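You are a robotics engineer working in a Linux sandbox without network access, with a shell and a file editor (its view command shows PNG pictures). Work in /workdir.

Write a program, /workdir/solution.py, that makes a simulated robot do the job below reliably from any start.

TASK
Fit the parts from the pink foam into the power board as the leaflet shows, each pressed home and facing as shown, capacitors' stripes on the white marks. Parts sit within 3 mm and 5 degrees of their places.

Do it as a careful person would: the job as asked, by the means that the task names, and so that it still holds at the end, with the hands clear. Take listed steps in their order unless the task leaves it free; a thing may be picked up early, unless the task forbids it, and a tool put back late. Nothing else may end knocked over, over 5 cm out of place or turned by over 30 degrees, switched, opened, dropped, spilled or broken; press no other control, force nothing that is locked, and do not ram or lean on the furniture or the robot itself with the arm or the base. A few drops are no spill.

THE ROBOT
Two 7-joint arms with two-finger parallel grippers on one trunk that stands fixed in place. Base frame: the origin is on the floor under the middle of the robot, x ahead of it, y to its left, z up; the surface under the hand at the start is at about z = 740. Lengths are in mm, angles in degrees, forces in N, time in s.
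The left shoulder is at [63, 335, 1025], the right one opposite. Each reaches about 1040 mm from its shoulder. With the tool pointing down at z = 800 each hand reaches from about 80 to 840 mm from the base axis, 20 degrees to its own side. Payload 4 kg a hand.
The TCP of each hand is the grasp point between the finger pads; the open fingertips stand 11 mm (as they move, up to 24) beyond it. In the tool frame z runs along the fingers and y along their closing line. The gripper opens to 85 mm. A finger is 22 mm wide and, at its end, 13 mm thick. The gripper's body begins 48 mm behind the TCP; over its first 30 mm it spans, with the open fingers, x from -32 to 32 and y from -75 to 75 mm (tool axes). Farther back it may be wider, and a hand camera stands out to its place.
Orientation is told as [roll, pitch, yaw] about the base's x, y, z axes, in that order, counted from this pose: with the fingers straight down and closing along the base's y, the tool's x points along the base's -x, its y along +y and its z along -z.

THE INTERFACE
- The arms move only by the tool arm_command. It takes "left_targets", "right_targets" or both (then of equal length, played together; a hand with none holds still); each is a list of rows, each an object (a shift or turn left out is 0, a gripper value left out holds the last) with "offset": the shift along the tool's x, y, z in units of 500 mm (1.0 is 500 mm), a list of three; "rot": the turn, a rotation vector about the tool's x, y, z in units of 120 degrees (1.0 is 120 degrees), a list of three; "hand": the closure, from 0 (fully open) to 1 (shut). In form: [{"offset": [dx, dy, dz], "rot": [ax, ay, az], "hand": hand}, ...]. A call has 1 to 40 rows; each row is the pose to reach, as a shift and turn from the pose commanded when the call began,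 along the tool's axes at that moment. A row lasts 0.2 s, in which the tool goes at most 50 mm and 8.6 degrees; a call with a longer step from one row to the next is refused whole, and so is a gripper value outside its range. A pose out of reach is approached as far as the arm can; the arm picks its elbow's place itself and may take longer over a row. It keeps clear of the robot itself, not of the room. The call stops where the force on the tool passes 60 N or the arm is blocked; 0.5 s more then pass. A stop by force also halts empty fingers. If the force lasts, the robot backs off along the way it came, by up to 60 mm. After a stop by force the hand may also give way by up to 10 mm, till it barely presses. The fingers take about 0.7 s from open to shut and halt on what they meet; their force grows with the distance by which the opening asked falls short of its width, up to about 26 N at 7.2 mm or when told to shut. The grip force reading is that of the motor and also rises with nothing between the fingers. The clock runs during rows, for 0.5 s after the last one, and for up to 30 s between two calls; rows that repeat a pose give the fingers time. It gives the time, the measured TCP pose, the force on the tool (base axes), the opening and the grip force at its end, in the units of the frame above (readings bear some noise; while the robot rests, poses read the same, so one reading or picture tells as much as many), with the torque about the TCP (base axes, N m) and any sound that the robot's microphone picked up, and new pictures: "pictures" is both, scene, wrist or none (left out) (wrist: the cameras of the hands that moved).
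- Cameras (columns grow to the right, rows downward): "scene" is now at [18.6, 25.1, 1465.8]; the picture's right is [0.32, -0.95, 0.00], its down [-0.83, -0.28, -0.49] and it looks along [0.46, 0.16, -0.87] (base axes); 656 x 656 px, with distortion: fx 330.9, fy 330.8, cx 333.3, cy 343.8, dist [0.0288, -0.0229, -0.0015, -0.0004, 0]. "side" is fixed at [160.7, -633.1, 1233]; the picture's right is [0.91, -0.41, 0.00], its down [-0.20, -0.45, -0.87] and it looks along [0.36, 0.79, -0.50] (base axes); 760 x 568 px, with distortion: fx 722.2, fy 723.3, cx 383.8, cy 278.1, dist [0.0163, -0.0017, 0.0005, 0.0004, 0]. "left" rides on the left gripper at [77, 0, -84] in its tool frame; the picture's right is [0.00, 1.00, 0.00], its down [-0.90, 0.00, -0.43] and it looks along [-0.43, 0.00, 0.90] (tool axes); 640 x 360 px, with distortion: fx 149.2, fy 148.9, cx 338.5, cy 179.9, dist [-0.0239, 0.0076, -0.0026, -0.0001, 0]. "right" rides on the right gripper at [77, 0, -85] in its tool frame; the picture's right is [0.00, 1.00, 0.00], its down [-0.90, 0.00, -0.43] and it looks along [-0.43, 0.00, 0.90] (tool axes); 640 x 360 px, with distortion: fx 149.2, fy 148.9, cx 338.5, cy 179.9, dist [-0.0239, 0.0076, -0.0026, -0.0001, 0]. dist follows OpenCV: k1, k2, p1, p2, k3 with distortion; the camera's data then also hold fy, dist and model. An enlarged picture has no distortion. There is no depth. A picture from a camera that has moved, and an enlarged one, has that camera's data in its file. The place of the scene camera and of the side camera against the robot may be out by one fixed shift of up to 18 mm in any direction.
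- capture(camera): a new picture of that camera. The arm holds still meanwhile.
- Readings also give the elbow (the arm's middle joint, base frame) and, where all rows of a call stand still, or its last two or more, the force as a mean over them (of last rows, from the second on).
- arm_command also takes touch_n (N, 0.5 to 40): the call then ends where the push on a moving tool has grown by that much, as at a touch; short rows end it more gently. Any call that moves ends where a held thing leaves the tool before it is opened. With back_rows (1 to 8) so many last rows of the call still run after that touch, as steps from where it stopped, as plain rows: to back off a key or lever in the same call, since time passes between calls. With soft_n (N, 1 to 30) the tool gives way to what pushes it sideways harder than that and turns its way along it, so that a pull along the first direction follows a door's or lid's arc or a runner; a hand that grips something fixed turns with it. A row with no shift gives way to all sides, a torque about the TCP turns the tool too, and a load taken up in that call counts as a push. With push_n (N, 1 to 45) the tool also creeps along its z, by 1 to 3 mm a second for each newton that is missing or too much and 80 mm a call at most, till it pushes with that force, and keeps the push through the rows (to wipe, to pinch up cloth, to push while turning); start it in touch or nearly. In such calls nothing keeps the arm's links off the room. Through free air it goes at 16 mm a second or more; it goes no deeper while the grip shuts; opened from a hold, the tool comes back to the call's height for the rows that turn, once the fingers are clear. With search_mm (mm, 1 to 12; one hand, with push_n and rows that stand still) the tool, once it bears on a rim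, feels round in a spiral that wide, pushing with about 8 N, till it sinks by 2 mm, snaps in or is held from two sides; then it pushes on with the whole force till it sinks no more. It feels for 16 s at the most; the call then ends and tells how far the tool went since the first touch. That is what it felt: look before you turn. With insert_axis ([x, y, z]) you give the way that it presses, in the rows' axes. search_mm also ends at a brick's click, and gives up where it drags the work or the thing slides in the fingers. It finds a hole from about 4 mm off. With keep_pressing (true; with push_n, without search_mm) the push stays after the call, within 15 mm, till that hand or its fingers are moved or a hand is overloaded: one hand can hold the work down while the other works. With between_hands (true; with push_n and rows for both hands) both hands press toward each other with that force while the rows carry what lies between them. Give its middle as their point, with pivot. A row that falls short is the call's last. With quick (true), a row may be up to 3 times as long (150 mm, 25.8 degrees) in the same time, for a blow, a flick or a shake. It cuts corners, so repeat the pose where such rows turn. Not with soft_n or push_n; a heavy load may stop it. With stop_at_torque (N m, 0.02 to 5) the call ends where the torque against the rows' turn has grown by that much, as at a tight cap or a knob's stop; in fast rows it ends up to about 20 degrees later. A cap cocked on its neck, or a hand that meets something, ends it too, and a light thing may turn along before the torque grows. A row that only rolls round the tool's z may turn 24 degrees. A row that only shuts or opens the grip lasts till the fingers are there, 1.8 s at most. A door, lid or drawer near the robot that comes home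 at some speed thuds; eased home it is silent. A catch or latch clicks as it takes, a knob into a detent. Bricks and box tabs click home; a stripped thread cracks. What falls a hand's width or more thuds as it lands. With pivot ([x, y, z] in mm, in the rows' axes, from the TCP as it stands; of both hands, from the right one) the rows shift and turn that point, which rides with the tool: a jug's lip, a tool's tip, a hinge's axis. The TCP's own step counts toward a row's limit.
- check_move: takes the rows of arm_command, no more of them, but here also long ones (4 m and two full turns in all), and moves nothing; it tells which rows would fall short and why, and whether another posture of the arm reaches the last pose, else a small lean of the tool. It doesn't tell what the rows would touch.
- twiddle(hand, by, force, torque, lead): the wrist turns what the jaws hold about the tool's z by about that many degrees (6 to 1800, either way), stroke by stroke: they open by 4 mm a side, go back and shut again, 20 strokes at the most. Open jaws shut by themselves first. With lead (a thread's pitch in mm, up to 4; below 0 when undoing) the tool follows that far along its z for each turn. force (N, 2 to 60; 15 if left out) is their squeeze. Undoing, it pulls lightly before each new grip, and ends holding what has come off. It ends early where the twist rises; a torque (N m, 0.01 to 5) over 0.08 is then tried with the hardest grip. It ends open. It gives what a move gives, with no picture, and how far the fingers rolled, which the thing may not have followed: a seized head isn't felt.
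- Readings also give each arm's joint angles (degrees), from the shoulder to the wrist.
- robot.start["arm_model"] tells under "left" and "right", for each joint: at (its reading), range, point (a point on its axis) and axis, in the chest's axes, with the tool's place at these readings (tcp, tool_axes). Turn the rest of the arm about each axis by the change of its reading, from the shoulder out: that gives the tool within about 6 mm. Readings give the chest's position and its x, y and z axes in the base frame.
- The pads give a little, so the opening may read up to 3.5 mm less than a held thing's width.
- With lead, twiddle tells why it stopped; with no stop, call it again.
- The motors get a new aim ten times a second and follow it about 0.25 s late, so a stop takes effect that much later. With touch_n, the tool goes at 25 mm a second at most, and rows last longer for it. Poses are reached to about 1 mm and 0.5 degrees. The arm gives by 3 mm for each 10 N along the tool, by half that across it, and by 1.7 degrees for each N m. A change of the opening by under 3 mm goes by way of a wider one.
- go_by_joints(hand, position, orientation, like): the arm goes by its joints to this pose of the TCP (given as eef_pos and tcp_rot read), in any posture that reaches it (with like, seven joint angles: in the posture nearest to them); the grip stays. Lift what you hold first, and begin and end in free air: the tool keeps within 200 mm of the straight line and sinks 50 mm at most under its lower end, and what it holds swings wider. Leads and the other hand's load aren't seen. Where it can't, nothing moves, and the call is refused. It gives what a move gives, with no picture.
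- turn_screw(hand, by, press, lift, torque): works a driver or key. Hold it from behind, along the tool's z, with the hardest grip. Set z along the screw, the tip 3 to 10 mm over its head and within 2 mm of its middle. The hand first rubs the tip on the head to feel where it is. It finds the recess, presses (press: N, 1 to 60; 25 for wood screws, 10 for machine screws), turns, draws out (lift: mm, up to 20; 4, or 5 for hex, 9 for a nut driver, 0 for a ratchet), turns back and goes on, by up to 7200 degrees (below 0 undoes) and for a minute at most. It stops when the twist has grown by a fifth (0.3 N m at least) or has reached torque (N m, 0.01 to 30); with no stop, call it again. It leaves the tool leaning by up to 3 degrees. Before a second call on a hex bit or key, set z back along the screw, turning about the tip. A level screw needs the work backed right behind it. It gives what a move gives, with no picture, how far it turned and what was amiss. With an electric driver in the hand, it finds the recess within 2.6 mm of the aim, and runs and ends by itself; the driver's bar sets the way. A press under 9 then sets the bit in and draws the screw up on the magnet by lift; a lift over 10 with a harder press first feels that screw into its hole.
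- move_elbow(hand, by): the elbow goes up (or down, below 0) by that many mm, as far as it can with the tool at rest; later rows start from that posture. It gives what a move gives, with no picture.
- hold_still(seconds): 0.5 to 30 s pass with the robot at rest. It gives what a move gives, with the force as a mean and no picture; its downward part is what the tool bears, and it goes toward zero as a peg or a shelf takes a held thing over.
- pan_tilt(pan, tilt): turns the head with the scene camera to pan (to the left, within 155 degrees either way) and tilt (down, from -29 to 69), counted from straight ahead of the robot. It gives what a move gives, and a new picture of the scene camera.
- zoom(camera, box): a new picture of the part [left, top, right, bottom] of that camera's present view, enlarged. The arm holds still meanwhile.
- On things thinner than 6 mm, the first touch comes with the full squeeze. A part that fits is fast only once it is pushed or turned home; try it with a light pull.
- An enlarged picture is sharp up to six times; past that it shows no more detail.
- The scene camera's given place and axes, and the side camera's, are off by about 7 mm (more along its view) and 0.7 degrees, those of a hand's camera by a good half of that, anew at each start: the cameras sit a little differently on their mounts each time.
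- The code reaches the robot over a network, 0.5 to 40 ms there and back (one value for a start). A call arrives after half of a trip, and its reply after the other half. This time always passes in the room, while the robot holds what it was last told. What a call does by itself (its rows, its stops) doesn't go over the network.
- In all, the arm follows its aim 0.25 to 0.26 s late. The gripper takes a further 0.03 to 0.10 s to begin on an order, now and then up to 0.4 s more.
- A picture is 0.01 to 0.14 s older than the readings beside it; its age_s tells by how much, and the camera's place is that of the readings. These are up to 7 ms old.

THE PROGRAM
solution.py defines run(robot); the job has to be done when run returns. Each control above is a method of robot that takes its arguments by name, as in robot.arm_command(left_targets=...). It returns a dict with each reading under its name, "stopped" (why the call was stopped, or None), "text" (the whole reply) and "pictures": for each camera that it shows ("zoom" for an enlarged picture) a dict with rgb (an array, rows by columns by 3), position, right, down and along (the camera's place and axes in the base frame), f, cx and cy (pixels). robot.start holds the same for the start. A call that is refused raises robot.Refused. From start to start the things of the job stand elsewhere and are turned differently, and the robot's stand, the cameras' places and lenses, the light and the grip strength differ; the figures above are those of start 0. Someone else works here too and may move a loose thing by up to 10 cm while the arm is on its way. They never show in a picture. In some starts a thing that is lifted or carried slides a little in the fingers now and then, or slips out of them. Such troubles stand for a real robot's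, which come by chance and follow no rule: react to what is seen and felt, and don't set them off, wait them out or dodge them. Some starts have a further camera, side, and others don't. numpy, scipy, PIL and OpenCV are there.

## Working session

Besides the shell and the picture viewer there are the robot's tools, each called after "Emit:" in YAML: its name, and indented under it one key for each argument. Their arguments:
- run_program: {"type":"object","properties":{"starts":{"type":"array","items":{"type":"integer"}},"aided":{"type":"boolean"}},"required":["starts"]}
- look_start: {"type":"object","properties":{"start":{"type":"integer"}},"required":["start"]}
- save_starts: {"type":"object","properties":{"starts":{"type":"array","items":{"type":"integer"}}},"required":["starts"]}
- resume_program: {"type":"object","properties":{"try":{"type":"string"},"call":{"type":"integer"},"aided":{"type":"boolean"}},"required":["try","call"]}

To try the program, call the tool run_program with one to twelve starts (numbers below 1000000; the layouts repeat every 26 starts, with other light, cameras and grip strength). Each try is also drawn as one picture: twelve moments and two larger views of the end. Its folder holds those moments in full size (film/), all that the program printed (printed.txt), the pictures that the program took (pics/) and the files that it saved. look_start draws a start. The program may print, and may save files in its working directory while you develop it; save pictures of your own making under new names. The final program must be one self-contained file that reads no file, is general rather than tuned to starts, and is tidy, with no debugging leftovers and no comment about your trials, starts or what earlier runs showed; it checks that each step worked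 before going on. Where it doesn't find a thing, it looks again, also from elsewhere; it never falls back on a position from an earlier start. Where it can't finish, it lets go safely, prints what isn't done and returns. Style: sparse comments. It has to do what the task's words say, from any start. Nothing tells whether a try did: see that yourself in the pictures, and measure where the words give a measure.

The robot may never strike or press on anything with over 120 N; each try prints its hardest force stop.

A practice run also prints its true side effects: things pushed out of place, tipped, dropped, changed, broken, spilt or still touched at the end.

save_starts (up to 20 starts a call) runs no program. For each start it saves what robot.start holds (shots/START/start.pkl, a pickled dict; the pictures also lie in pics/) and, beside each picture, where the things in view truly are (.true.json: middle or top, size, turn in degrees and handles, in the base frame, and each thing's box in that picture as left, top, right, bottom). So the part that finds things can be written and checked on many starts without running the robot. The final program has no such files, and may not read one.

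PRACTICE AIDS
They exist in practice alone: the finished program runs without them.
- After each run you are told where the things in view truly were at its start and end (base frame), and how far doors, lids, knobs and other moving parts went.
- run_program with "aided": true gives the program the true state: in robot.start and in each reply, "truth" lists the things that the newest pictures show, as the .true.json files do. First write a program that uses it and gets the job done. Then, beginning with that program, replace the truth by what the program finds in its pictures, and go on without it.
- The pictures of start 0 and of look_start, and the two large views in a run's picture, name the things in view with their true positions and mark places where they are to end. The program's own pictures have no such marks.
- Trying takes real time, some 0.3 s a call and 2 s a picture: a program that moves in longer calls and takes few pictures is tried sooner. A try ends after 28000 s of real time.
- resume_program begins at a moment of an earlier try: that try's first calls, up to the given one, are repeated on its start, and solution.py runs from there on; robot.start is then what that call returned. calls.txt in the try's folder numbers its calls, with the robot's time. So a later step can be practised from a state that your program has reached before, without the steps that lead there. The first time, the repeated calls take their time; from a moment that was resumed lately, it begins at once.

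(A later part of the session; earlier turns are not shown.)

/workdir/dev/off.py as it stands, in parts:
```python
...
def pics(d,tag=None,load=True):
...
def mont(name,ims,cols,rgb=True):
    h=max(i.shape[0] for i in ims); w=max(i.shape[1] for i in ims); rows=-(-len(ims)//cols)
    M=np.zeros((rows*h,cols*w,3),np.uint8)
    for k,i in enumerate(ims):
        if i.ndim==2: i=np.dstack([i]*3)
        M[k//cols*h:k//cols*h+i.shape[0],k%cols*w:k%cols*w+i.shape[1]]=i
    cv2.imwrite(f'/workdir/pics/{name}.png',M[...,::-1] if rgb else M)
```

```bash
mkdir -p /workdir/src; cd /workdir; cat > src/a_geom.py <<'E'
"""Fits the parts of the power board in the leaflet's order.

Lying parts are picked from above by the right hand and handed to the left one, which takes them by
their top, sets their pins in the holes and presses them home. All poses come from the hand cameras,
by fitting small solid models to the pictures. Lengths are in mm, angles in degrees.
"""
import itertools

import cv2
import numpy as np
from scipy import ndimage
from scipy.optimize import least_squares, linear_sum_assignment
from scipy.spatial import ConvexHull, cKDTree
from scipy.spatial.transform import Rotation

cv2.setNumThreads(1)

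X, Y, Z = np.eye(3)
TOOL_DOWN = np.diag([-1.0, 1.0, -1.0])


class Trouble(Exception):
    """A step did not work."""


def unit(v):
    v = np.asarray(v, float)
    return v / np.maximum(np.linalg.norm(v, axis=-1, keepdims=True), 1e-9)


def turn(axis, degrees):
    x, y, z = axis
    k = np.array([[0, -z, y], [z, 0, -x], [-y, x, 0]])
    a = np.radians(degrees)
    return np.eye(3) + np.sin(a) * k + (1 - np.cos(a)) * k @ k


def rotvec(R):
    return Rotation.from_matrix(R).as_rotvec(degrees=True)


def from_rotvec(w):
    return Rotation.from_rotvec(w, degrees=True).as_matrix()


def angle(a, b):
    return np.degrees(np.arccos(np.clip(unit(a) @ unit(b), -1, 1)))


def heading(v):
    return np.degrees(np.arctan2(v[1], v[0]))


def wrap(degrees):
    return (degrees + 180) % 360 - 180


def align(a, b):
    """The least rotation that takes direction a to b."""
    axis = np.cross(a, b)
    if np.linalg.norm(axis) < 1e-8:
        axis = np.cross(a, X if abs(unit(a)[0]) < 0.9 else Y)
    return turn(unit(axis), angle(a, b))


class Pose:
    def __init__(self, p=(0, 0, 0), R=np.eye(3)):
        self.p, self.R = np.array(p, float), np.array(R, float)

    def __matmul__(self, other):
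        return Pose(self.p + self.R @ other.p, self.R @ other.R)

    def __call__(self, points):
        return np.asarray(points, float) @ self.R.T + self.p

    def inv(self):
        return Pose(-self.R.T @ self.p, self.R.T)

    def moved(self, d):
        return Pose(self.p + d, self.R)

    def along(self, d):
        return Pose(self.p + self.R @ np.asarray(d, float), self.R)

    def turned(self, R, about):
        return Pose(about + R @ (self.p - about), R @ self.R)

    def gap(self, other):
        return np.linalg.norm(self.p - other.p), np.linalg.norm(rotvec(self.R.T @ other.R))


def upright(p, yaw, pitch=0.0):
    """A tool pose that points down, pitched about its closing line."""
    return Pose(p, turn(Z, yaw) @ turn(Y, pitch) @ TOOL_DOWN)
E
cat > src/d_arm.py <<'E'


# ---------------------------------------------------------------- arms

class Chain:
    """The kinematics of one arm."""

    def __init__(self, start, side):
        model = start['arm_model'][side]
        chest = Pose(start['chest position'], np.array(start['chest axes']).T)
        self.at = np.array(model['at'])
        self.points = chest(model['point'])
        self.axes = unit(model['axis']) @ chest.R.T
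        self.tool = chest @ Pose(model['tcp'], Rotation.from_matrix(np.array(model['tool_axes']).T).as_matrix())
        self.limits = np.array(model['range'])
        self.shoulder = self.points[1]

    def forward(self, q):
        R, t, points, axes = np.eye(3), np.zeros(3), [], []
        for point, axis, change in zip(self.points, self.axes, q - self.at):
            points.append(R @ point + t)
            axes.append(R @ axis)
            R = R @ turn(axis, change)
            t = points[-1] - R @ point
        return Pose(t, R) @ self.tool, np.array(points), np.array(axes)

    def follow(self, q, goal, rounds, free=np.ones(7)):
        """The joints after the least motion to the goal, or None."""
        for _ in range(rounds):
            pose, points, axes = self.forward(q)
            error = np.r_[(goal.p - pose.p) / 300, np.radians(rotvec(goal.R @ pose.R.T))]
            size = np.linalg.norm(error)
            if size < 2e-3:
                return q
            J = np.vstack([np.cross(axes, pose.p - points).T / 300, axes.T]) * free
            step = J.T @ np.linalg.solve(J @ J.T + 1e-4 * np.eye(6), error)
            q = q + np.degrees(step) * min(1, 0.5 / np.abs(step).max())
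        return None

    def room(self, q):
        """How far the nearest joint is from its end."""
        return min((q - self.limits[:, 0] - [0, 0, 0, 8, 0, 0, 0]).min(), (self.limits[:, 1] - q).min())

    def posture(self, goal, margin=8):
        """Joints that reach the goal with the elbow up and a little outward, or None."""
        wrist = goal.along(-310 * Z).p - self.shoulder
        if np.linalg.norm(wrist) > 735:
            return None
        best = None
        for swivel in (-20, -50, 10):
            q = np.array([-np.sign(self.axes[0][2]) * -heading(wrist), 35, swivel, 85, 0, 65, 0])
            q[6] = self.axes[6] @ self.tool.R[:, 2] * rotvec(self.forward(q)[0].R.T @ goal.R)[2]
            q = self.follow(q, goal, 40, np.array([1, 1, 0, 1, 1, 1, 1]))
            if q is None:
                return best
            q = wrap(q)
            if q[5] < 0:
                q = wrap(q + [0, 0, 0, 0, 180, -2 * q[5], 180]) if abs(q[4]) > 90 else q
            if self.room(q) > 25:
                return q
            if self.room(q) > (margin if best is None else self.room(best)):
                best = q
        return best
E
cat > dev/load.py <<'E'
import glob
def load(g,upto='z'):
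    for f in sorted(glob.glob('/workdir/src/*.py')):
        if f.split('/')[-1][0]<=upto: exec(compile(open(f).read(),f,'exec'),g)
E
cat > dev/t1.py <<'E'
from off import *
import load; load.load(globals())
import time
st=pickle.load(open('/workdir/shots/1/start.pkl','rb'))
L,Rr=Chain(st,'left'),Chain(st,'right')
for C in ([380,-95,800],[430,-195,800],[480,5,800],[630,-145,800]):
  for az in (-30,0,30):
    u=turn(Z,az)@Y
    zp=unit(u+Z); up=unit(-u+Z)
    za=-up; xa=-zp; A=Pose(C+up*20,np.c_[xa,np.cross(za,xa),za])
    out=[Rr.posture(A)]
    zb=-zp
    for xb in (np.cross(up,zp),-np.cross(up,zp),-up):
        out.append(L.posture(Pose(C+zp*30,np.c_[xb,np.cross(zb,xb),zb])))
    print(C,az,[None if q is None else np.round(q[[0,2,4,5,6]]).astype(int).tolist() for q in out])
t=time.time()
for yaw in range(0,360,30): print(yaw,[None if q is None else np.round(q).astype(int).tolist() for q in (Rr.posture(upright([450,-150,770],yaw)),L.posture(upright([450,250,800],yaw)))])
print(time.time()-t)
E
cd dev; python3 t1.py
```

```text
[380, -95, 800] -30 [None, [14, -20, -44, 46, -142], [14, -20, -44, 46, 38], [14, -20, -44, 46, -52]]
[380, -95, 800] 0 [[-34, -50, -39, 10, -51], [-3, -50, 21, -5, 135], [-3, -50, 21, -5, -45], [-3, -50, 21, -5, -135]]
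[380, -95, 800] 30 [[-9, -20, -34, 51, -39], [12, -50, 153, 44, -35], [12, -50, 153, 44, 145], [12, -50, 153, 44, 55]]
[430, -195, 800] -30 [None, [38, 10, -63, 65, -145], [23, -20, -37, 51, 22], [23, -20, -37, 51, -68]]
[430, -195, 800] 0 [[-29, -20, -49, 41, -33], [25, -20, -83, 21, -137], [25, -20, -83, 21, 43], [25, -20, -83, 21, -47]]
[430, -195, 800] 30 [[-20, -20, -23, 62, -40], [38, -20, -11, -23, 116], [38, -20, -11, -23, -64], [19, -50, 138, 35, 71]]
[480, 5, 800] -30 [[-11, -50, -16, -26, -115], [1, -20, -31, 60, -145], [1, -20, -31, 60, 35], [1, -20, -31, 60, -55]]
[480, 5, 800] 0 [[0, -20, -67, 32, -42], [-2, -20, -65, 33, -132], [-2, -20, -65, 33, 48], [-2, -20, -65, 33, -42]]
[480, 5, 800] 30 [[3, -20, -32, 58, -55], [-13, -50, -13, -25, 153], [-13, -50, -13, -25, -27], [-13, -50, -13, -25, -117]]
[630, -145, 800] -30 [[-15, -20, -77, 25, -44], None, None, None]
[630, -145, 800] 0 [[-15, -20, -35, 54, -62], [2, -50, 6, 37, 159], [13, -20, -38, 42, 6], [13, -20, -38, 42, -84]]
[630, -145, 800] 30 [[-7, -20, -20, 89, -58], [19, -20, -94, 8, -144], [19, -20, -94, 8, 36], [19, -20, -93, 8, -55]]
0 [[11, 42, -20, 109, 24, 33, 133], [-3, 35, -20, 114, 21, 34, 149]]
30 [[-7, 52, -50, 108, 55, 48, 137], [-3, 35, -20, 114, 21, 34, 119]]
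60 [[31, 40, 10, 110, -12, 32, -133], [-3, 35, -20, 114, 21, 34, 89]]
90 [[11, 42, -20, 109, 24, 33, -137], [-3, 35, -20, 114, 21, 34, 59]]
120 [[11, 42, -20, 109, 24, 33, -107], [-3, 35, -20, 114, 21, 34, 29]]
150 [[11, 42, -20, 109, 24, 33, -77], [-3, 35, -20, 114, 21, 34, -1]]
180 [[11, 42, -20, 109, 24, 33, -47], [-3, 35, -20, 114, 21, 34, -31]]
210 [[11, 42, -20, 109, 24, 33, -17], [-3, 35, -20, 114, 21, 34, -61]]
240 [[11, 42, -20, 109, 24, 33, 13], [-3, 35, -20, 114, 21, 34, -91]]
270 [[11, 42, -20, 109, 24, 33, 43], [-3, 35, -20, 114, 21, 34, -121]]
300 [[11, 42, -20, 109, 24, 33, 73], [19, 33, 10, 115, -10, 32, -122]]
330 [[11, 42, -20, 109, 24, 33, 103], [19, 33, 10, 115, -10, 32, -152]]
0.11414265632629395
```

```bash
cd /workdir; cat >> src/d_arm.py <<'E'


def between(a, b, extra_turn=0):
    """Row poses from a to b: a straight line, a turn about the vertical and the least tilt."""
    x, y, z, w = Rotation.from_matrix(b.R @ a.R.T).as_quat()
    yaw = wrap(2 * np.degrees(np.arctan2(z, w)))
    tilt = rotvec(turn(Z, -yaw) @ b.R @ a.R.T)
    yaw += extra_turn
    n = max(np.linalg.norm(b.p - a.p) / 45, np.linalg.norm([*tilt[:2], abs(yaw) + abs(tilt[2])]) / 8)
    n = max(int(np.ceil(n)), 1)
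    return [Pose(a.p + (b.p - a.p) * t, turn(Z, yaw * t) @ from_rotvec(tilt * t) @ a.R)
            for t in np.arange(1, n + 1) / n]


class Arm:
    def __init__(self, robot, side):
        self.robot, self.side = robot, side
        self.chain = Chain(robot.start, side)
        self.read(robot.start)
        self.aim = self.pose
        self.closure = float(np.clip(1 - self.width / 85, 0, 1))

    def read(self, reply):
        R = Rotation.from_euler('xyz', reply[self.side + '_tcp_rot'], degrees=True).as_matrix()
        self.pose = Pose(reply[self.side + '_eef_pos'], R @ TOOL_DOWN)
        self.q = np.array(reply[self.side + '_joint angles'])
        self.width = reply[self.side + '_width']
        self.force = np.array(reply.get(self.side + '_mean force', reply[self.side + '_ft_force']))

    def route(self, stops, q=None, start=None):
        """Row poses through the stops that keep all joints off their ends, and the last joints."""
        q, start, rows = self.q if q is None else q, start or self.aim, []
        for stop in stops:
            for extra in (0, 360, -360):
                leg, joints = between(start, stop, extra), q
                for pose in leg:
                    before, joints = joints, self.chain.follow(joints, pose, 6)
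                    if joints is None or np.abs(joints - before).max() > 30 or \
                            self.chain.room(joints) < min(3, self.chain.room(q) - 0.5):
                        break
                else:
                    break
            else:
                return None, None
            rows, q, start = rows + leg, joints, stop
        return rows, q


class Body:
    """Both arms, and the calls that move them."""

    def __init__(self, robot):
        self.robot = robot
        self.left, self.right = Arm(robot, 'left'), Arm(robot, 'right')
        self.arms = (self.left, self.right)

    def note(self, reply):
        for arm in self.arms:
            arm.read(reply)
        return reply

    def play(self, paths, openings=None, rest=0, **options):
        """Plays row poses for one or both arms. Gives the reply of the last call."""
        openings = openings or {}
        paths = {arm: list(paths.get(arm) or [arm.aim]) for arm in self.arms if arm in paths or arm in openings}
        count = max(map(len, paths.values())) + rest
        for arm, path in paths.items():
            path += path[-1:] * (count - len(path))
            if arm in openings:
                arm.closure = float(np.clip(1 - openings[arm] / 85, 0, 1))
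        done = 0
        while done < count:
            end = done + 1
            while end < min(count, done + 40) and all(a.aim.gap(p[end])[1] < 165 for a, p in paths.items()):
                end += 1
            targets = {}
            for arm, path in paths.items():
                steps = [arm.aim.inv() @ pose for pose in path[done:end]]
                rows = [{'offset': (s.p / 500).tolist(), 'rot': (rotvec(s.R) / 120).tolist()} for s in steps]
                if arm in openings:
                    rows = [dict(row, hand=arm.closure) for row in rows]
                targets[arm.side + '_targets'] = rows
            reply = self.note(self.robot.arm_command(**targets, **options))
            astray = False
            for arm, path in paths.items():
                distance, twist = arm.pose.gap(path[end - 1])
                lost = bool(reply['stopped']) or distance > 8 or twist > 3
                arm.aim = arm.pose if lost or 'push_n' in options else path[end - 1]
                astray |= lost
            if astray:
                break
            done = end
        return reply

    def line(self, arm, goal, opening=None, step=45, **options):
        """Moves straight to the goal in rows of at most step mm."""
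        n = int(np.ceil(max(arm.aim.gap(goal)[0] / step, arm.aim.gap(goal)[1] / 8, 1)))
        w = rotvec(goal.R @ arm.aim.R.T)
        rows = [Pose(arm.aim.p + (goal.p - arm.aim.p) * t, from_rotvec(w * t) @ arm.aim.R)
                for t in np.arange(1, n + 1) / n]
        return self.play({arm: rows}, None if opening is None else {arm: opening}, **options)

    def jump(self, arm, goal, q):
        """Goes by the joints, to change the posture."""
        rot = Rotation.from_matrix(goal.R @ TOOL_DOWN).as_euler('xyz', degrees=True)
        reply = self.note(self.robot.go_by_joints(hand=arm.side, position=goal.p.tolist(),
                                                  orientation=rot.tolist(), like=q.tolist()))
        distance, twist = arm.pose.gap(goal)
        arm.aim = goal if distance < 5 and twist < 2 and not reply['stopped'] else arm.pose
        return reply
E
cat > dev/spy.py <<'E'
"""Development wrapper: logs every call."""
import pickle, time, numpy as np
class Spy:
    def __init__(s,robot):
        s.r=robot; s.start=robot.start; s.Refused=robot.Refused; s.n=0; s.tag=None; s.f=open('log.txt','a'); s.t0=time.time(); s.truth=robot.start.get('truth')
        with open('start.pkl','wb') as f: pickle.dump(robot.start,f)
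    def log(s,*a): print(*a,file=s.f,flush=True)
    def __getattr__(s,name):
        fn=getattr(s.r,name)
        def call(**kw):
            t=time.time()
            try: r=fn(**kw)
            except s.Refused as e:
                s.log('REFUSED',name,e); raise
            s.n+=1; s.truth=r.get('truth',s.truth)
            rec={k:v for k,v in r.items() if k!='pictures'}
            rec['pics']={c:{k:v for k,v in p.items() if k!='rgb'} for c,p in r['pictures'].items()}
            rec.update(n=s.n,name=name,kw={k:v for k,v in kw.items() if not k.endswith('targets')},tag=s.tag)
            with open('recs.pkl','ab') as f: pickle.dump(rec,f)
            ex=[l[:150] for l in r['text'].split('\n') if not l.startswith(('left_','right_','chest','head','clock','left joints','right joints'))]
            o=''
            for h in('left','right'):
                if h+'_targets' in kw or kw.get('hand')==h:
                    o+=f" {h[0].upper()}{len(kw.get(h+'_targets',[]))} {r[h+'_eef_pos']} {r[h+'_tcp_rot']} F{r.get(h+'_mean force',r[h+'_ft_force'])} w{r[h+'_width']}"
            if name=='zoom': ex=[kw['camera']]
            s.log(f"#{s.n} {name[:4]} t={r.get('clock','')} rt={time.time()-s.t0:.0f}",o,{k:v for k,v in kw.items() if k.endswith(('_n','_mm'))} or '',*ex)
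            return r
        return call
E
cat > solution.py <<'E'
import sys; sys.path.insert(0,'/workdir/dev')
import load, spy; load.load(globals())
CAM=Pose([77,0,-84.5],np.array([[0,1,0],[-.902,0,-.4317],[-.4317,0,.902]]).T)
def tip(w): return 11+np.sqrt(57.5**2-(w/2-5.5)**2)-44
def run(robot):
    robot=spy.Spy(robot); b=Body(robot); A,B=b.right,b.left
    def zoom(cam,P,z=5.9):
        k=robot.start['pictures'][cam]; H,W=k['rgb'].shape[:2]
        c=Pose(k['position'],np.array([k['right'],k['down'],k['along']]).T) if cam in('side','scene') else (A if cam=='right' else B).pose@CAM
        q=c.inv()(P); u,v=k['cx']+k['f']*q[0]/q[2],k['cy']+k['f']*q[1]/q[2]; w,h=W/z/2,H/z/2
        u=np.clip(u,w,W-w); v=np.clip(v,h,H-h)
        robot.zoom(camera=cam,box=[int(u-w),int(v-h),int(u+w),int(v+h)])
    def go(arm,*stops,**kw):
        rows,q=arm.route(stops)
        if rows is None: robot.log('no route'); return b.jump(arm,stops[-1],arm.chain.posture(stops[-1]))
        robot.log('  pred',np.round(q)); r=b.play({arm:rows},**kw); robot.log('  got ',arm.q); return r
    Rb=turn(Z,87.37); O=np.array([507,209,769.])+turn(Z,87)@[-0.5,-0.55,0]
    for c,zh,w,d,H,g,slot in (([358,-359,744.5],58,24,9,17,7,[-50,-20,0]),([288,83,745],219,22,10,13,5.5,[104,20,0])):
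        zp=turn(Z,zh)@X; part=Pose(np.array(c)-zp*((H+6)/2-6),np.c_[np.cross(Z,zp),Z,zp])
        zA=H-g-1.5
        G=upright(part([0,0,zA-11]),zh); G.p[2]=741.5+tip(w)
        b.jump(A,G.moved(100*Z),A.chain.posture(G.moved(100*Z)))
        b.line(A,G.moved(25*Z),w+12); b.line(A,G,step=8,rest=1); zoom('right',part.p)
        b.play({},{A:0},rest=1); held=A.pose.inv()@part; zoom('right',part.p)
        b.line(A,G.moved(60*Z))
        C=np.array([430,-145,810.]); lean=turn(Y,15)
        zp=lean@unit(Y+Z); up=lean@unit(Z-Y); part=Pose(C,np.c_[np.cross(up,zp),up,zp])
        go(A,part@held.inv(),rest=2); part=A.pose@held
        zb=-part.R[:,2]; xb=-part.R[:,0]*np.sign(part.R[0,0])
        Bp=Pose(part([0,0,H-g+tip(d)]),np.c_[xb,np.cross(zb,xb),zb])
        go(B,Bp.along(-60*Z),openings={B:d+10},rest=2)
        zoom('right',part.p); zoom('left',part.p); zoom('side',part.p,3)
        b.line(B,Bp.along(-15*Z)); b.line(B,Bp,step=5,rest=1)
        zoom('right',part.p); zoom('left',part.p); zoom('side',part.p,3)
        b.play({},{B:0},rest=2); held=B.pose.inv()@part; robot.log('A force',A.force,A.pose.p)
        zoom('left',part.p)
        b.play({},{A:w+14},rest=1); b.line(A,A.aim.along(-30*Z),rest=1)
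        zoom('right',part.p); zoom('left',part.p); zoom('side',part.p,3)
        b.line(A,A.aim.along(-60*Z))
        S=Pose(O+Rb@slot,Rb)
        if (S@held.inv()).R[1,0]>0: S=Pose(S.p,turn(Z,180)@Rb)
        T=S@held.inv()
        go(B,T.moved(45*Z)); b.line(B,T.moved(10*Z),step=10,rest=1); zoom('left',S.p,4)
        if H==17: b.line(B,T.moved(8*Z+Rb@[1.5,1.5,0]),rest=1)
        r=b.play({B:[B.aim]*3},push_n=15,search_mm=3); robot.log(r['text'][-400:],np.round(T.inv()(B.pose.p),1))
        zoom('left',S.p,4)
        b.play({},{B:d+8},rest=1); b.line(B,B.aim.moved(20*Z),rest=1); zoom('left',S.p,4)
        b.play({},{B:0}); b.line(B,Pose(S.p+Z*(H+tip(0)-3),T.R),step=3,touch_n=10); robot.log('top',B.pose.p[2]-tip(0)-769)
        b.line(B,T.moved(80*Z))
E
```

```text
(no output)
```

Emit:
run_program:
  starts: [27]
  aided: true

```text
start 27: the program ran to its end; ended at 83 s after 73 calls; force stops 0; side effects: none; picture: runs/010_start27/film.png
truly, at the start (base frame, mm): bare power board middle [507.0, 209.0, 755.0], turned 87.0 degrees; mains connector middle [531.0, -140.0, 747.0], turned -141.0 degrees; output connector middle [288.0, 83.0, 745.0], turned 129.0 degrees; mains capacitor middle [553.0, -2.0, 745.0], turned 128.0 degrees; mains capacitor middle [278.0, -294.0, 745.0], turned 75.0 degrees; film capacitor middle [358.0, -359.0, 744.0], turned 148.0 degrees; relay middle [464.0, -358.0, 747.0], turned 160.0 degrees; rectifier middle [443.0, -145.0, 760.0], turned -90.0 degrees; electrolytic capacitor middle [264.0, -256.0, 747.0], turned 136.0 degrees; electrolytic capacitor middle [281.0, -77.0, 746.0], turned 62.0 degrees; electrolytic capacitor middle [557.0, -122.0, 748.0], turned 92.0 degrees; electrolytic capacitor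 middle [290.0, -202.0, 748.0], turned -89.0 degrees; electrolytic capacitor middle [347.0, 90.0, 748.0], turned 46.0 degrees; line choke middle [600.0, -218.0, 749.0], turned -38.0 degrees; line choke middle [272.0, -174.0, 749.0], turned 154.0 degrees; standby transformer middle [487.0, 23.0, 751.0], turned 56.0 degrees
truly, at the end (base frame, mm): bare power board middle [507.0, 209.0, 755.0], turned 87.0 degrees; mains connector middle [531.0, -140.0, 747.0], turned -141.0 degrees; output connector middle [492.0, 314.0, 773.0], turned 87.0 degrees; mains capacitor middle [553.0, -2.0, 745.0], turned 128.0 degrees; mains capacitor middle [278.0, -294.0, 745.0], turned 75.0 degrees; film capacitor middle [525.0, 158.0, 775.0], turned -93.0 degrees; relay middle [464.0, -358.0, 747.0], turned 160.0 degrees; rectifier middle [443.0, -145.0, 760.0], turned -90.0 degrees; electrolytic capacitor middle [264.0, -256.0, 747.0], turned 136.0 degrees; electrolytic capacitor middle [281.0, -77.0, 746.0], turned 62.0 degrees; electrolytic capacitor middle [557.0, -122.0, 748.0], turned 92.0 degrees; electrolytic capacitor middle [290.0, -202.0, 748.0], turned -89.0 degrees; electrolytic capacitor middle [347.0, 90.0, 748.0], turned 46.0 degrees; line choke middle [600.0, -218.0, 749.0], turned -38.0 degrees; line choke middle [272.0, -174.0, 749.0], turned 154.0 degrees; standby transformer middle [487.0, 23.0, 751.0], turned 56.0 degrees
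```

```bash
cd /workdir/dev; grep -v zoom ../runs/010_start27/log.txt | grep -vE "^(left_|right_|chest|head|left j)" | cut -c1-230; python3 -c "
from off import *
P=pics('010_start27'); print(len(P))
f=lambda p: cv2.resize(p['rgb'][104:462,60:700] if p['cam']=='side' else p['rgb'],None,fx=.7,fy=.7,interpolation=cv2.INTER_AREA)
mont('a',[f(p) for p in P[:15]],3)"
```

```text
#1 go_b t=15.1 rt=9  R0 [354.0, -366.0, 865.9] [0.1, 0.1, 58.1] F[-0.1, 0.3, -0.5] w85.3 
#2 arm_ t=16.5 rt=11  R2 [353.3, -365.3, 790.6] [0.0, 0.1, 58.1] F[0.1, 0.5, -0.1] w36.3 
#3 arm_ t=18.0 rt=12  R5 [352.9, -365.4, 765.6] [0.1, 0.1, 58.1] F[0.0, 0.3, -0.6] w36.3 
#5 arm_ t=19.3 rt=15  R2 [353.5, -365.4, 766.0] [0.0, 0.1, 58.1] F[-0.07, 0.1, 0.31] w24.0 
#7 arm_ t=20.3 rt=17  R2 [353.3, -364.1, 824.8] [0.0, 0.1, 58.1] F[-0.1, 0.7, -0.1] w24.0 
  pred [ -43.   67.  -62.  108.   14.   41. -109.]
#8 arm_ t=22.6 rt=20  R9 [433.9, -162.2, 822.5] [20.7, -43.1, 75.6] F[0.23, 0.55, -0.09] w24.0 
  got  [ -43.6   67.4  -62.8  107.9   15.2   41.2 -110.1]
  pred [ -5.  54. -48.  97. -17.  31. 163.]
#9 arm_ t=24.8 rt=22  L8 [451.1, -78.8, 874.7] [-44.8, 15.0, 0.1] F[0.2, -1.25, -0.72] w19.2 
  got  [ -6.3  55.7 -50.7  96.5 -11.9  31.1 158.8]
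#13 arm_ t=25.6 rt=26  L1 [443.1, -110.0, 842.3] [-44.8, 15.0, 0.1] F[-0.1, -0.5, 0.8] w19.2 
#14 arm_ t=26.9 rt=28  L4 [437.5, -121.3, 832.5] [-44.8, 15.0, 0.1] F[0.0, -0.8, -0.3] w19.2 
#18 arm_ t=28.3 rt=32  L3 [437.5, -121.4, 832.7] [-44.9, 15.0, 0.1] F[0.08, -0.33, 0.58] w9.4 
A force [ 0.07  0.31 -0.7 ] [ 433.6 -162.3  822.3]
#20 arm_ t=29.4 rt=34  R2 [433.7, -162.3, 822.3] [20.7, -43.0, 75.6] F[0.18, 0.1, -0.32] w38.4 
#21 arm_ t=30.4 rt=35  R2 [439.4, -184.0, 842.4] [20.6, -43.0, 75.7] F[0.6, 0.6, 0.7] w38.4 
#25 arm_ t=31.4 rt=39  R2 [448.6, -226.3, 885.1] [20.5, -43.0, 75.7] F[0.8, 0.1, -0.3] w38.4 
  pred [ 31.  38.  18.  93. -14.  51.  84.]
#26 arm_ t=34.4 rt=43  L12 [524.9, 158.2, 849.2] [0.0, -0.2, 87.5] F[0.4, -1.6, 0.7] w8.9 
  got  [ 30.8  37.7  16.7  93.1 -12.8  51.2  83.3]
#27 arm_ t=36.0 rt=45  L5 [525.4, 158.2, 813.0] [0.0, -0.1, 87.5] F[0.9, 0.0, 0.6] w8.9 
#29 arm_ t=36.9 rt=47  L2 [524.7, 159.1, 811.6] [0.0, -0.1, 87.4] F[0.0, -0.5, 0.8] w8.9 
#30 arm_ t=39.8 rt=52  L3 [524.6, 159.3, 804.4] [0.0, 0.4, 87.1] F[-1.9, 0.31, 7.11] w8.9 {'push_n': 15, 'search_mm': 3} the left tool went since the first touch: [0.0, 0.2, -3.8] heard: snap stopped in row 3 (left hand): it sank 
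.3, 1224.4]
the left tool went since the first touch: [0.0, 0.2, -3.8]
heard: snap
stopped in row 3 (left hand): it sank and bears again, or is held from two sides; the commanded pose is now the measured one [-1.3  0.9 -1.3]
#32 arm_ t=41.0 rt=54  L2 [524.6, 159.3, 804.3] [0.0, 0.4, 87.1] F[-0.1, -0.18, -0.12] w16.9 
#33 arm_ t=41.9 rt=55  L2 [524.8, 158.7, 824.6] [-0.1, 0.4, 87.1] F[0.1, 0.0, -0.8] w16.9 
#35 arm_ t=42.8 rt=57  L1 [524.8, 158.7, 824.5] [0.0, 0.4, 87.1] F[-0.04, 0.3, -0.07] w0.0 
#36 arm_ t=44.5 rt=59  L6 [526.3, 157.9, 810.7] [-0.1, -0.1, 87.1] F[-1.7, -0.3, 4.8] w0.0 {'touch_n': 10}
top 17.463647914983312
#37 arm_ t=45.5 rt=60  L2 [526.6, 157.2, 882.2] [-0.1, -0.1, 87.1] F[0.6, 0.1, 0.1] w0.0 
#38 go_b t=50.6 rt=64  R0 [294.7, 88.6, 866.2] [0.1, 0.0, -141.3] F[0.6, -0.2, -0.4] w38.4 
#39 arm_ t=51.5 rt=65  R2 [292.8, 88.6, 790.9] [0.1, -0.1, -140.8] F[0.6, -0.4, 0.3] w33.9 
#40 arm_ t=53.0 rt=66  R5 [293.2, 88.5, 765.0] [0.1, -0.1, -140.8] F[0.1, 0.2, 0.3] w33.9 
#42 arm_ t=54.2 rt=69  R2 [293.2, 88.5, 765.1] [0.1, -0.1, -140.8] F[0.05, -0.06, 0.05] w21.9 
#44 arm_ t=55.1 rt=71  R2 [293.4, 88.9, 825.9] [0.1, 0.0, -140.8] F[-0.2, -0.6, 0.1] w21.9 
  pred [-13.  47.  -9. 109. -47.  55. -52.]
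#45 arm_ t=59.7 rt=76  R20 [434.1, -162.3, 820.8] [20.6, -43.3, 75.8] F[-0.4, 0.18, 0.04] w21.9 
  got  [-12.1  46.5  -7.6 109.1 -48.   55.7 -51. ]
  pred [ -4.  54. -46.  97. -21.  31. 166.]
#46 arm_ t=63.1 rt=80  L14 [446.7, -79.9, 872.1] [-44.8, 14.7, -0.1] F[0.01, 0.09, 0.03] w20.3 
  got  [ -5.9  55.5 -50.3  97.3 -12.7  30.3 159.7]
#50 arm_ t=64.1 rt=85  L2 [438.3, -113.0, 841.1] [-44.7, 14.8, -0.1] F[-1.1, -0.3, 0.1] w20.3 
#51 arm_ t=65.4 rt=86  L4 [436.4, -122.9, 830.9] [-44.8, 14.7, -0.1] F[0.2, -0.3, 0.2] w20.3 
#55 arm_ t=66.8 rt=91  L3 [436.4, -122.8, 831.1] [-44.8, 14.8, 0.0] F[0.29, 0.14, 0.19] w9.8 
A force [ 0.03 -0.26 -0.41] [ 434.1 -162.2  820.7]
#57 arm_ t=67.9 rt=93  R2 [434.1, -162.3, 820.7] [20.5, -43.3, 75.9] F[-0.01, 0.08, 0.14] w36.0 
#58 arm_ t=68.8 rt=94  R2 [438.7, -183.1, 842.1] [20.5, -43.3, 75.9] F[0.2, 0.0, -0.7] w36.0 
#62 arm_ t=69.8 rt=99  R2 [449.6, -227.3, 881.8] [20.4, -43.3, 75.9] F[1.3, -0.3, -0.8] w36.0 
  pred [ 12.  32.  14. 106. -11.  44. 101.]
#63 arm_ t=72.8 rt=102  L12 [492.0, 314.1, 844.3] [0.2, -0.2, 87.2] F[0.1, -1.0, -1.5] w9.8 
  got  [ 11.3  31.5  13.2 106.1  -9.6  43.6  99.9]
#64 arm_ t=74.3 rt=105  L5 [492.5, 313.8, 809.8] [0.1, -0.2, 87.1] F[0.4, 1.3, -0.2] w9.8 
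#66 arm_ t=77.3 rt=110  L3 [492.3, 313.4, 801.5] [0.1, -0.1, 87.4] F[-1.43, -0.16, 6.92] w9.8 {'push_n': 15, 'search_mm': 3} the left tool went since the first touch: [-0.1, 0.0, -4.2] heard: snap stopped in row 3 (left hand): it 
7, 1342.7]
the left tool went since the first touch: [-0.1, 0.0, -4.2]
heard: snap
stopped in row 3 (left hand): it sank and bears again, or is held from two sides; the commanded pose is now the measured one [ 0.5 -0.4 -1.1]
#68 arm_ t=78.4 rt=113  L2 [492.2, 313.4, 801.4] [0.1, -0.1, 87.4] F[-0.09, -0.01, 0.17] w17.8 
#69 arm_ t=79.3 rt=114  L2 [493.2, 313.7, 819.8] [0.1, -0.1, 87.3] F[-1.3, 0.9, 0.0] w17.8 
#71 arm_ t=80.3 rt=116  L1 [493.1, 313.7, 819.7] [0.1, -0.1, 87.3] F[-0.18, 0.46, 0.02] w0.0 
#72 arm_ t=82.2 rt=118  L7 [493.4, 313.1, 806.6] [0.0, -0.1, 87.4] F[-1.5, -0.4, 8.2] w0.0 {'touch_n': 10}
top 13.36364791498329
#73 arm_ t=83.1 rt=119  L2 [491.5, 313.5, 877.3] [0.0, 0.0, 87.3] F[0.1, 0.1, -1.1] w0.0 
30
```

View /workdir/pics/a.png

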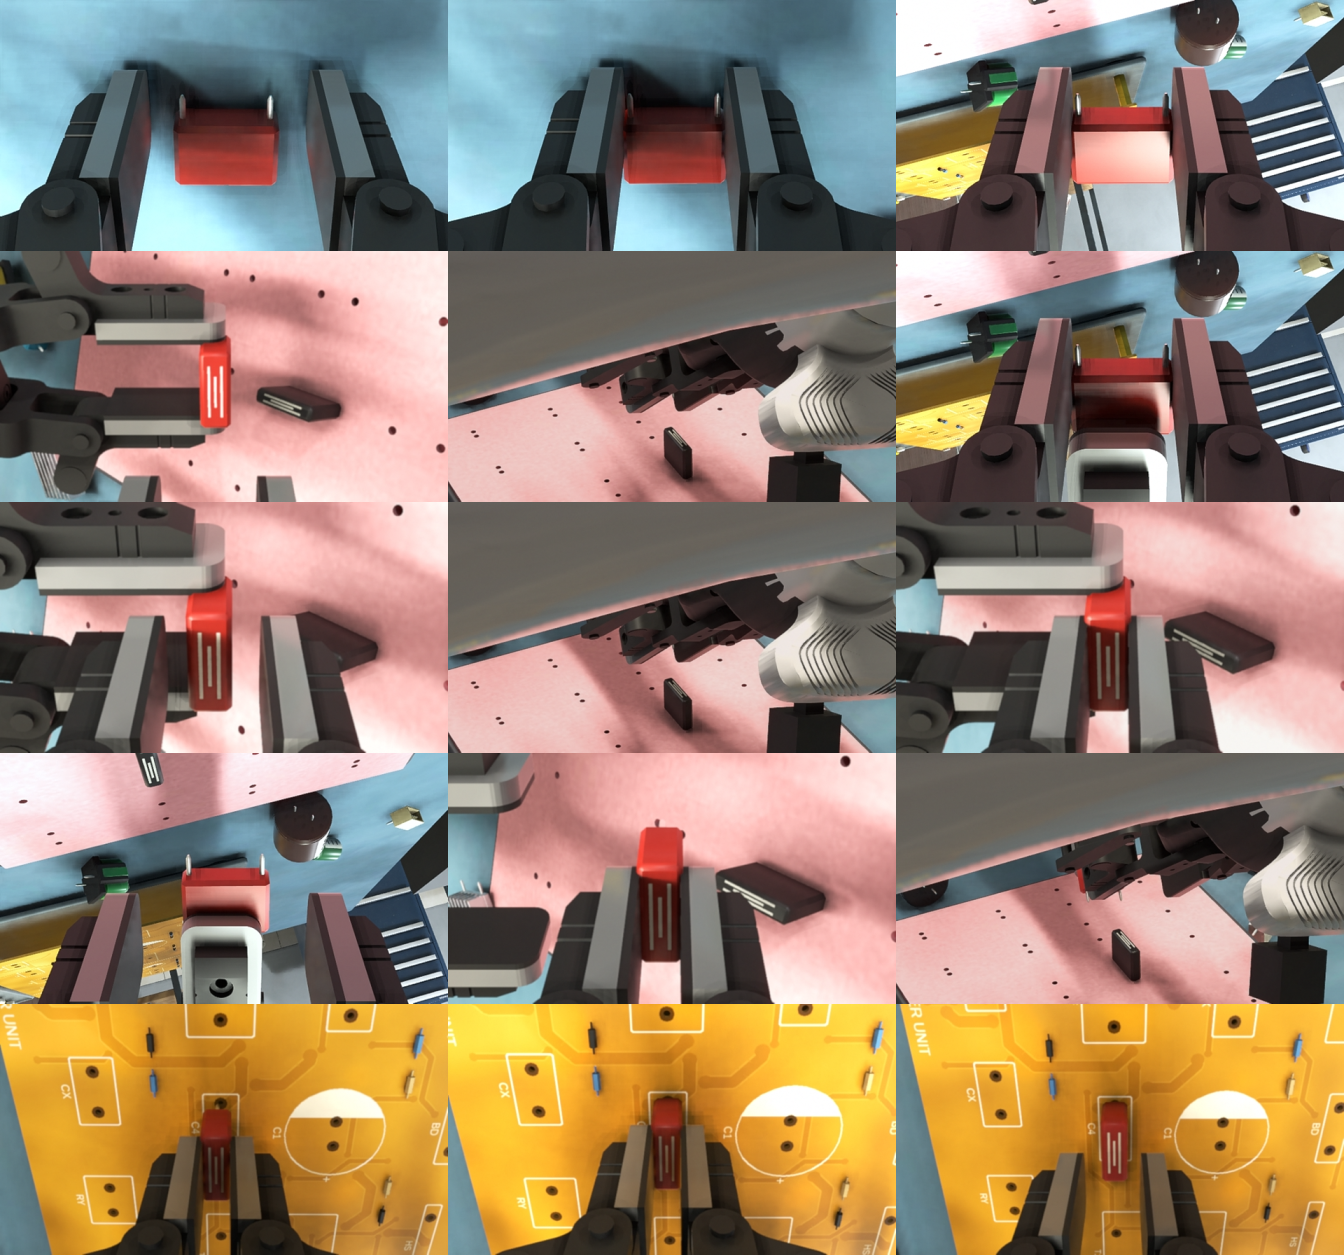

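```bash
cd /workdir && ls && cat src/a_geom.py
```

```text
dev
mont.py
pics
runs
shots
solution.py
src
start0
tr.py
tr2.py
"""Fits the parts of the power board in the leaflet's order.

Lying parts are picked from above by the right hand and handed to the left one, which takes them by
their top, sets their pins in the holes and presses them home. All poses come from the hand cameras,
by fitting small solid models to the pictures. Lengths are in mm, angles in degrees.
"""
import itertools

import cv2
import numpy as np
from scipy import ndimage
from scipy.optimize import least_squares, linear_sum_assignment
from scipy.spatial import ConvexHull, cKDTree
from scipy.spatial.transform import Rotation

cv2.setNumThreads(1)

X, Y, Z = np.eye(3)
TOOL_DOWN = np.diag([-1.0, 1.0, -1.0])


class Trouble(Exception):
    """A step did not work."""


def unit(v):
    v = np.asarray(v, float)
    return v / np.maximum(np.linalg.norm(v, axis=-1, keepdims=True), 1e-9)


def turn(axis, degrees):
    x, y, z = axis
    k = np.array([[0, -z, y], [z, 0, -x], [-y, x, 0]])
    a = np.radians(degrees)
    return np.eye(3) + np.sin(a) * k + (1 - np.cos(a)) * k @ k


def rotvec(R):
    return Rotation.from_matrix(R).as_rotvec(degrees=True)


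def from_rotvec(w):
    return Rotation.from_rotvec(w, degrees=True).as_matrix()


def angle(a, b):
    return np.degrees(np.arccos(np.clip(unit(a) @ unit(b), -1, 1)))


def heading(v):
    return np.degrees(np.arctan2(v[1], v[0]))


def wrap(degrees):
    return (degrees + 180) % 360 - 180


def align(a, b):
    """The least rotation that takes direction a to b."""
    axis = np.cross(a, b)
    if np.linalg.norm(axis) < 1e-8:
        axis = np.cross(a, X if abs(unit(a)[0]) < 0.9 else Y)
    return turn(unit(axis), angle(a, b))


class Pose:
    def __init__(self, p=(0, 0, 0), R=np.eye(3)):
        self.p, self.R = np.array(p, float), np.array(R, float)

    def __matmul__(self, other):
        return Pose(self.p + self.R @ other.p, self.R @ other.R)

    def __call__(self, points):
        return np.asarray(points, float) @ self.R.T + self.p

    def inv(self):
        return Pose(-self.R.T @ self.p, self.R.T)

    def moved(self, d):
        return Pose(self.p + d, self.R)

    def along(self, d):
        return Pose(self.p + self.R @ np.asarray(d, float), self.R)

    def turned(self, R, about):
        return Pose(about + R @ (self.p - about), R @ self.R)

    def gap(self, other):
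        return np.linalg.norm(self.p - other.p), np.linalg.norm(rotvec(self.R.T @ other.R))


def upright(p, yaw, pitch=0.0):
    """A tool pose that points down, pitched about its closing line."""
    return Pose(p, turn(Z, yaw) @ turn(Y, pitch) @ TOOL_DOWN)
```

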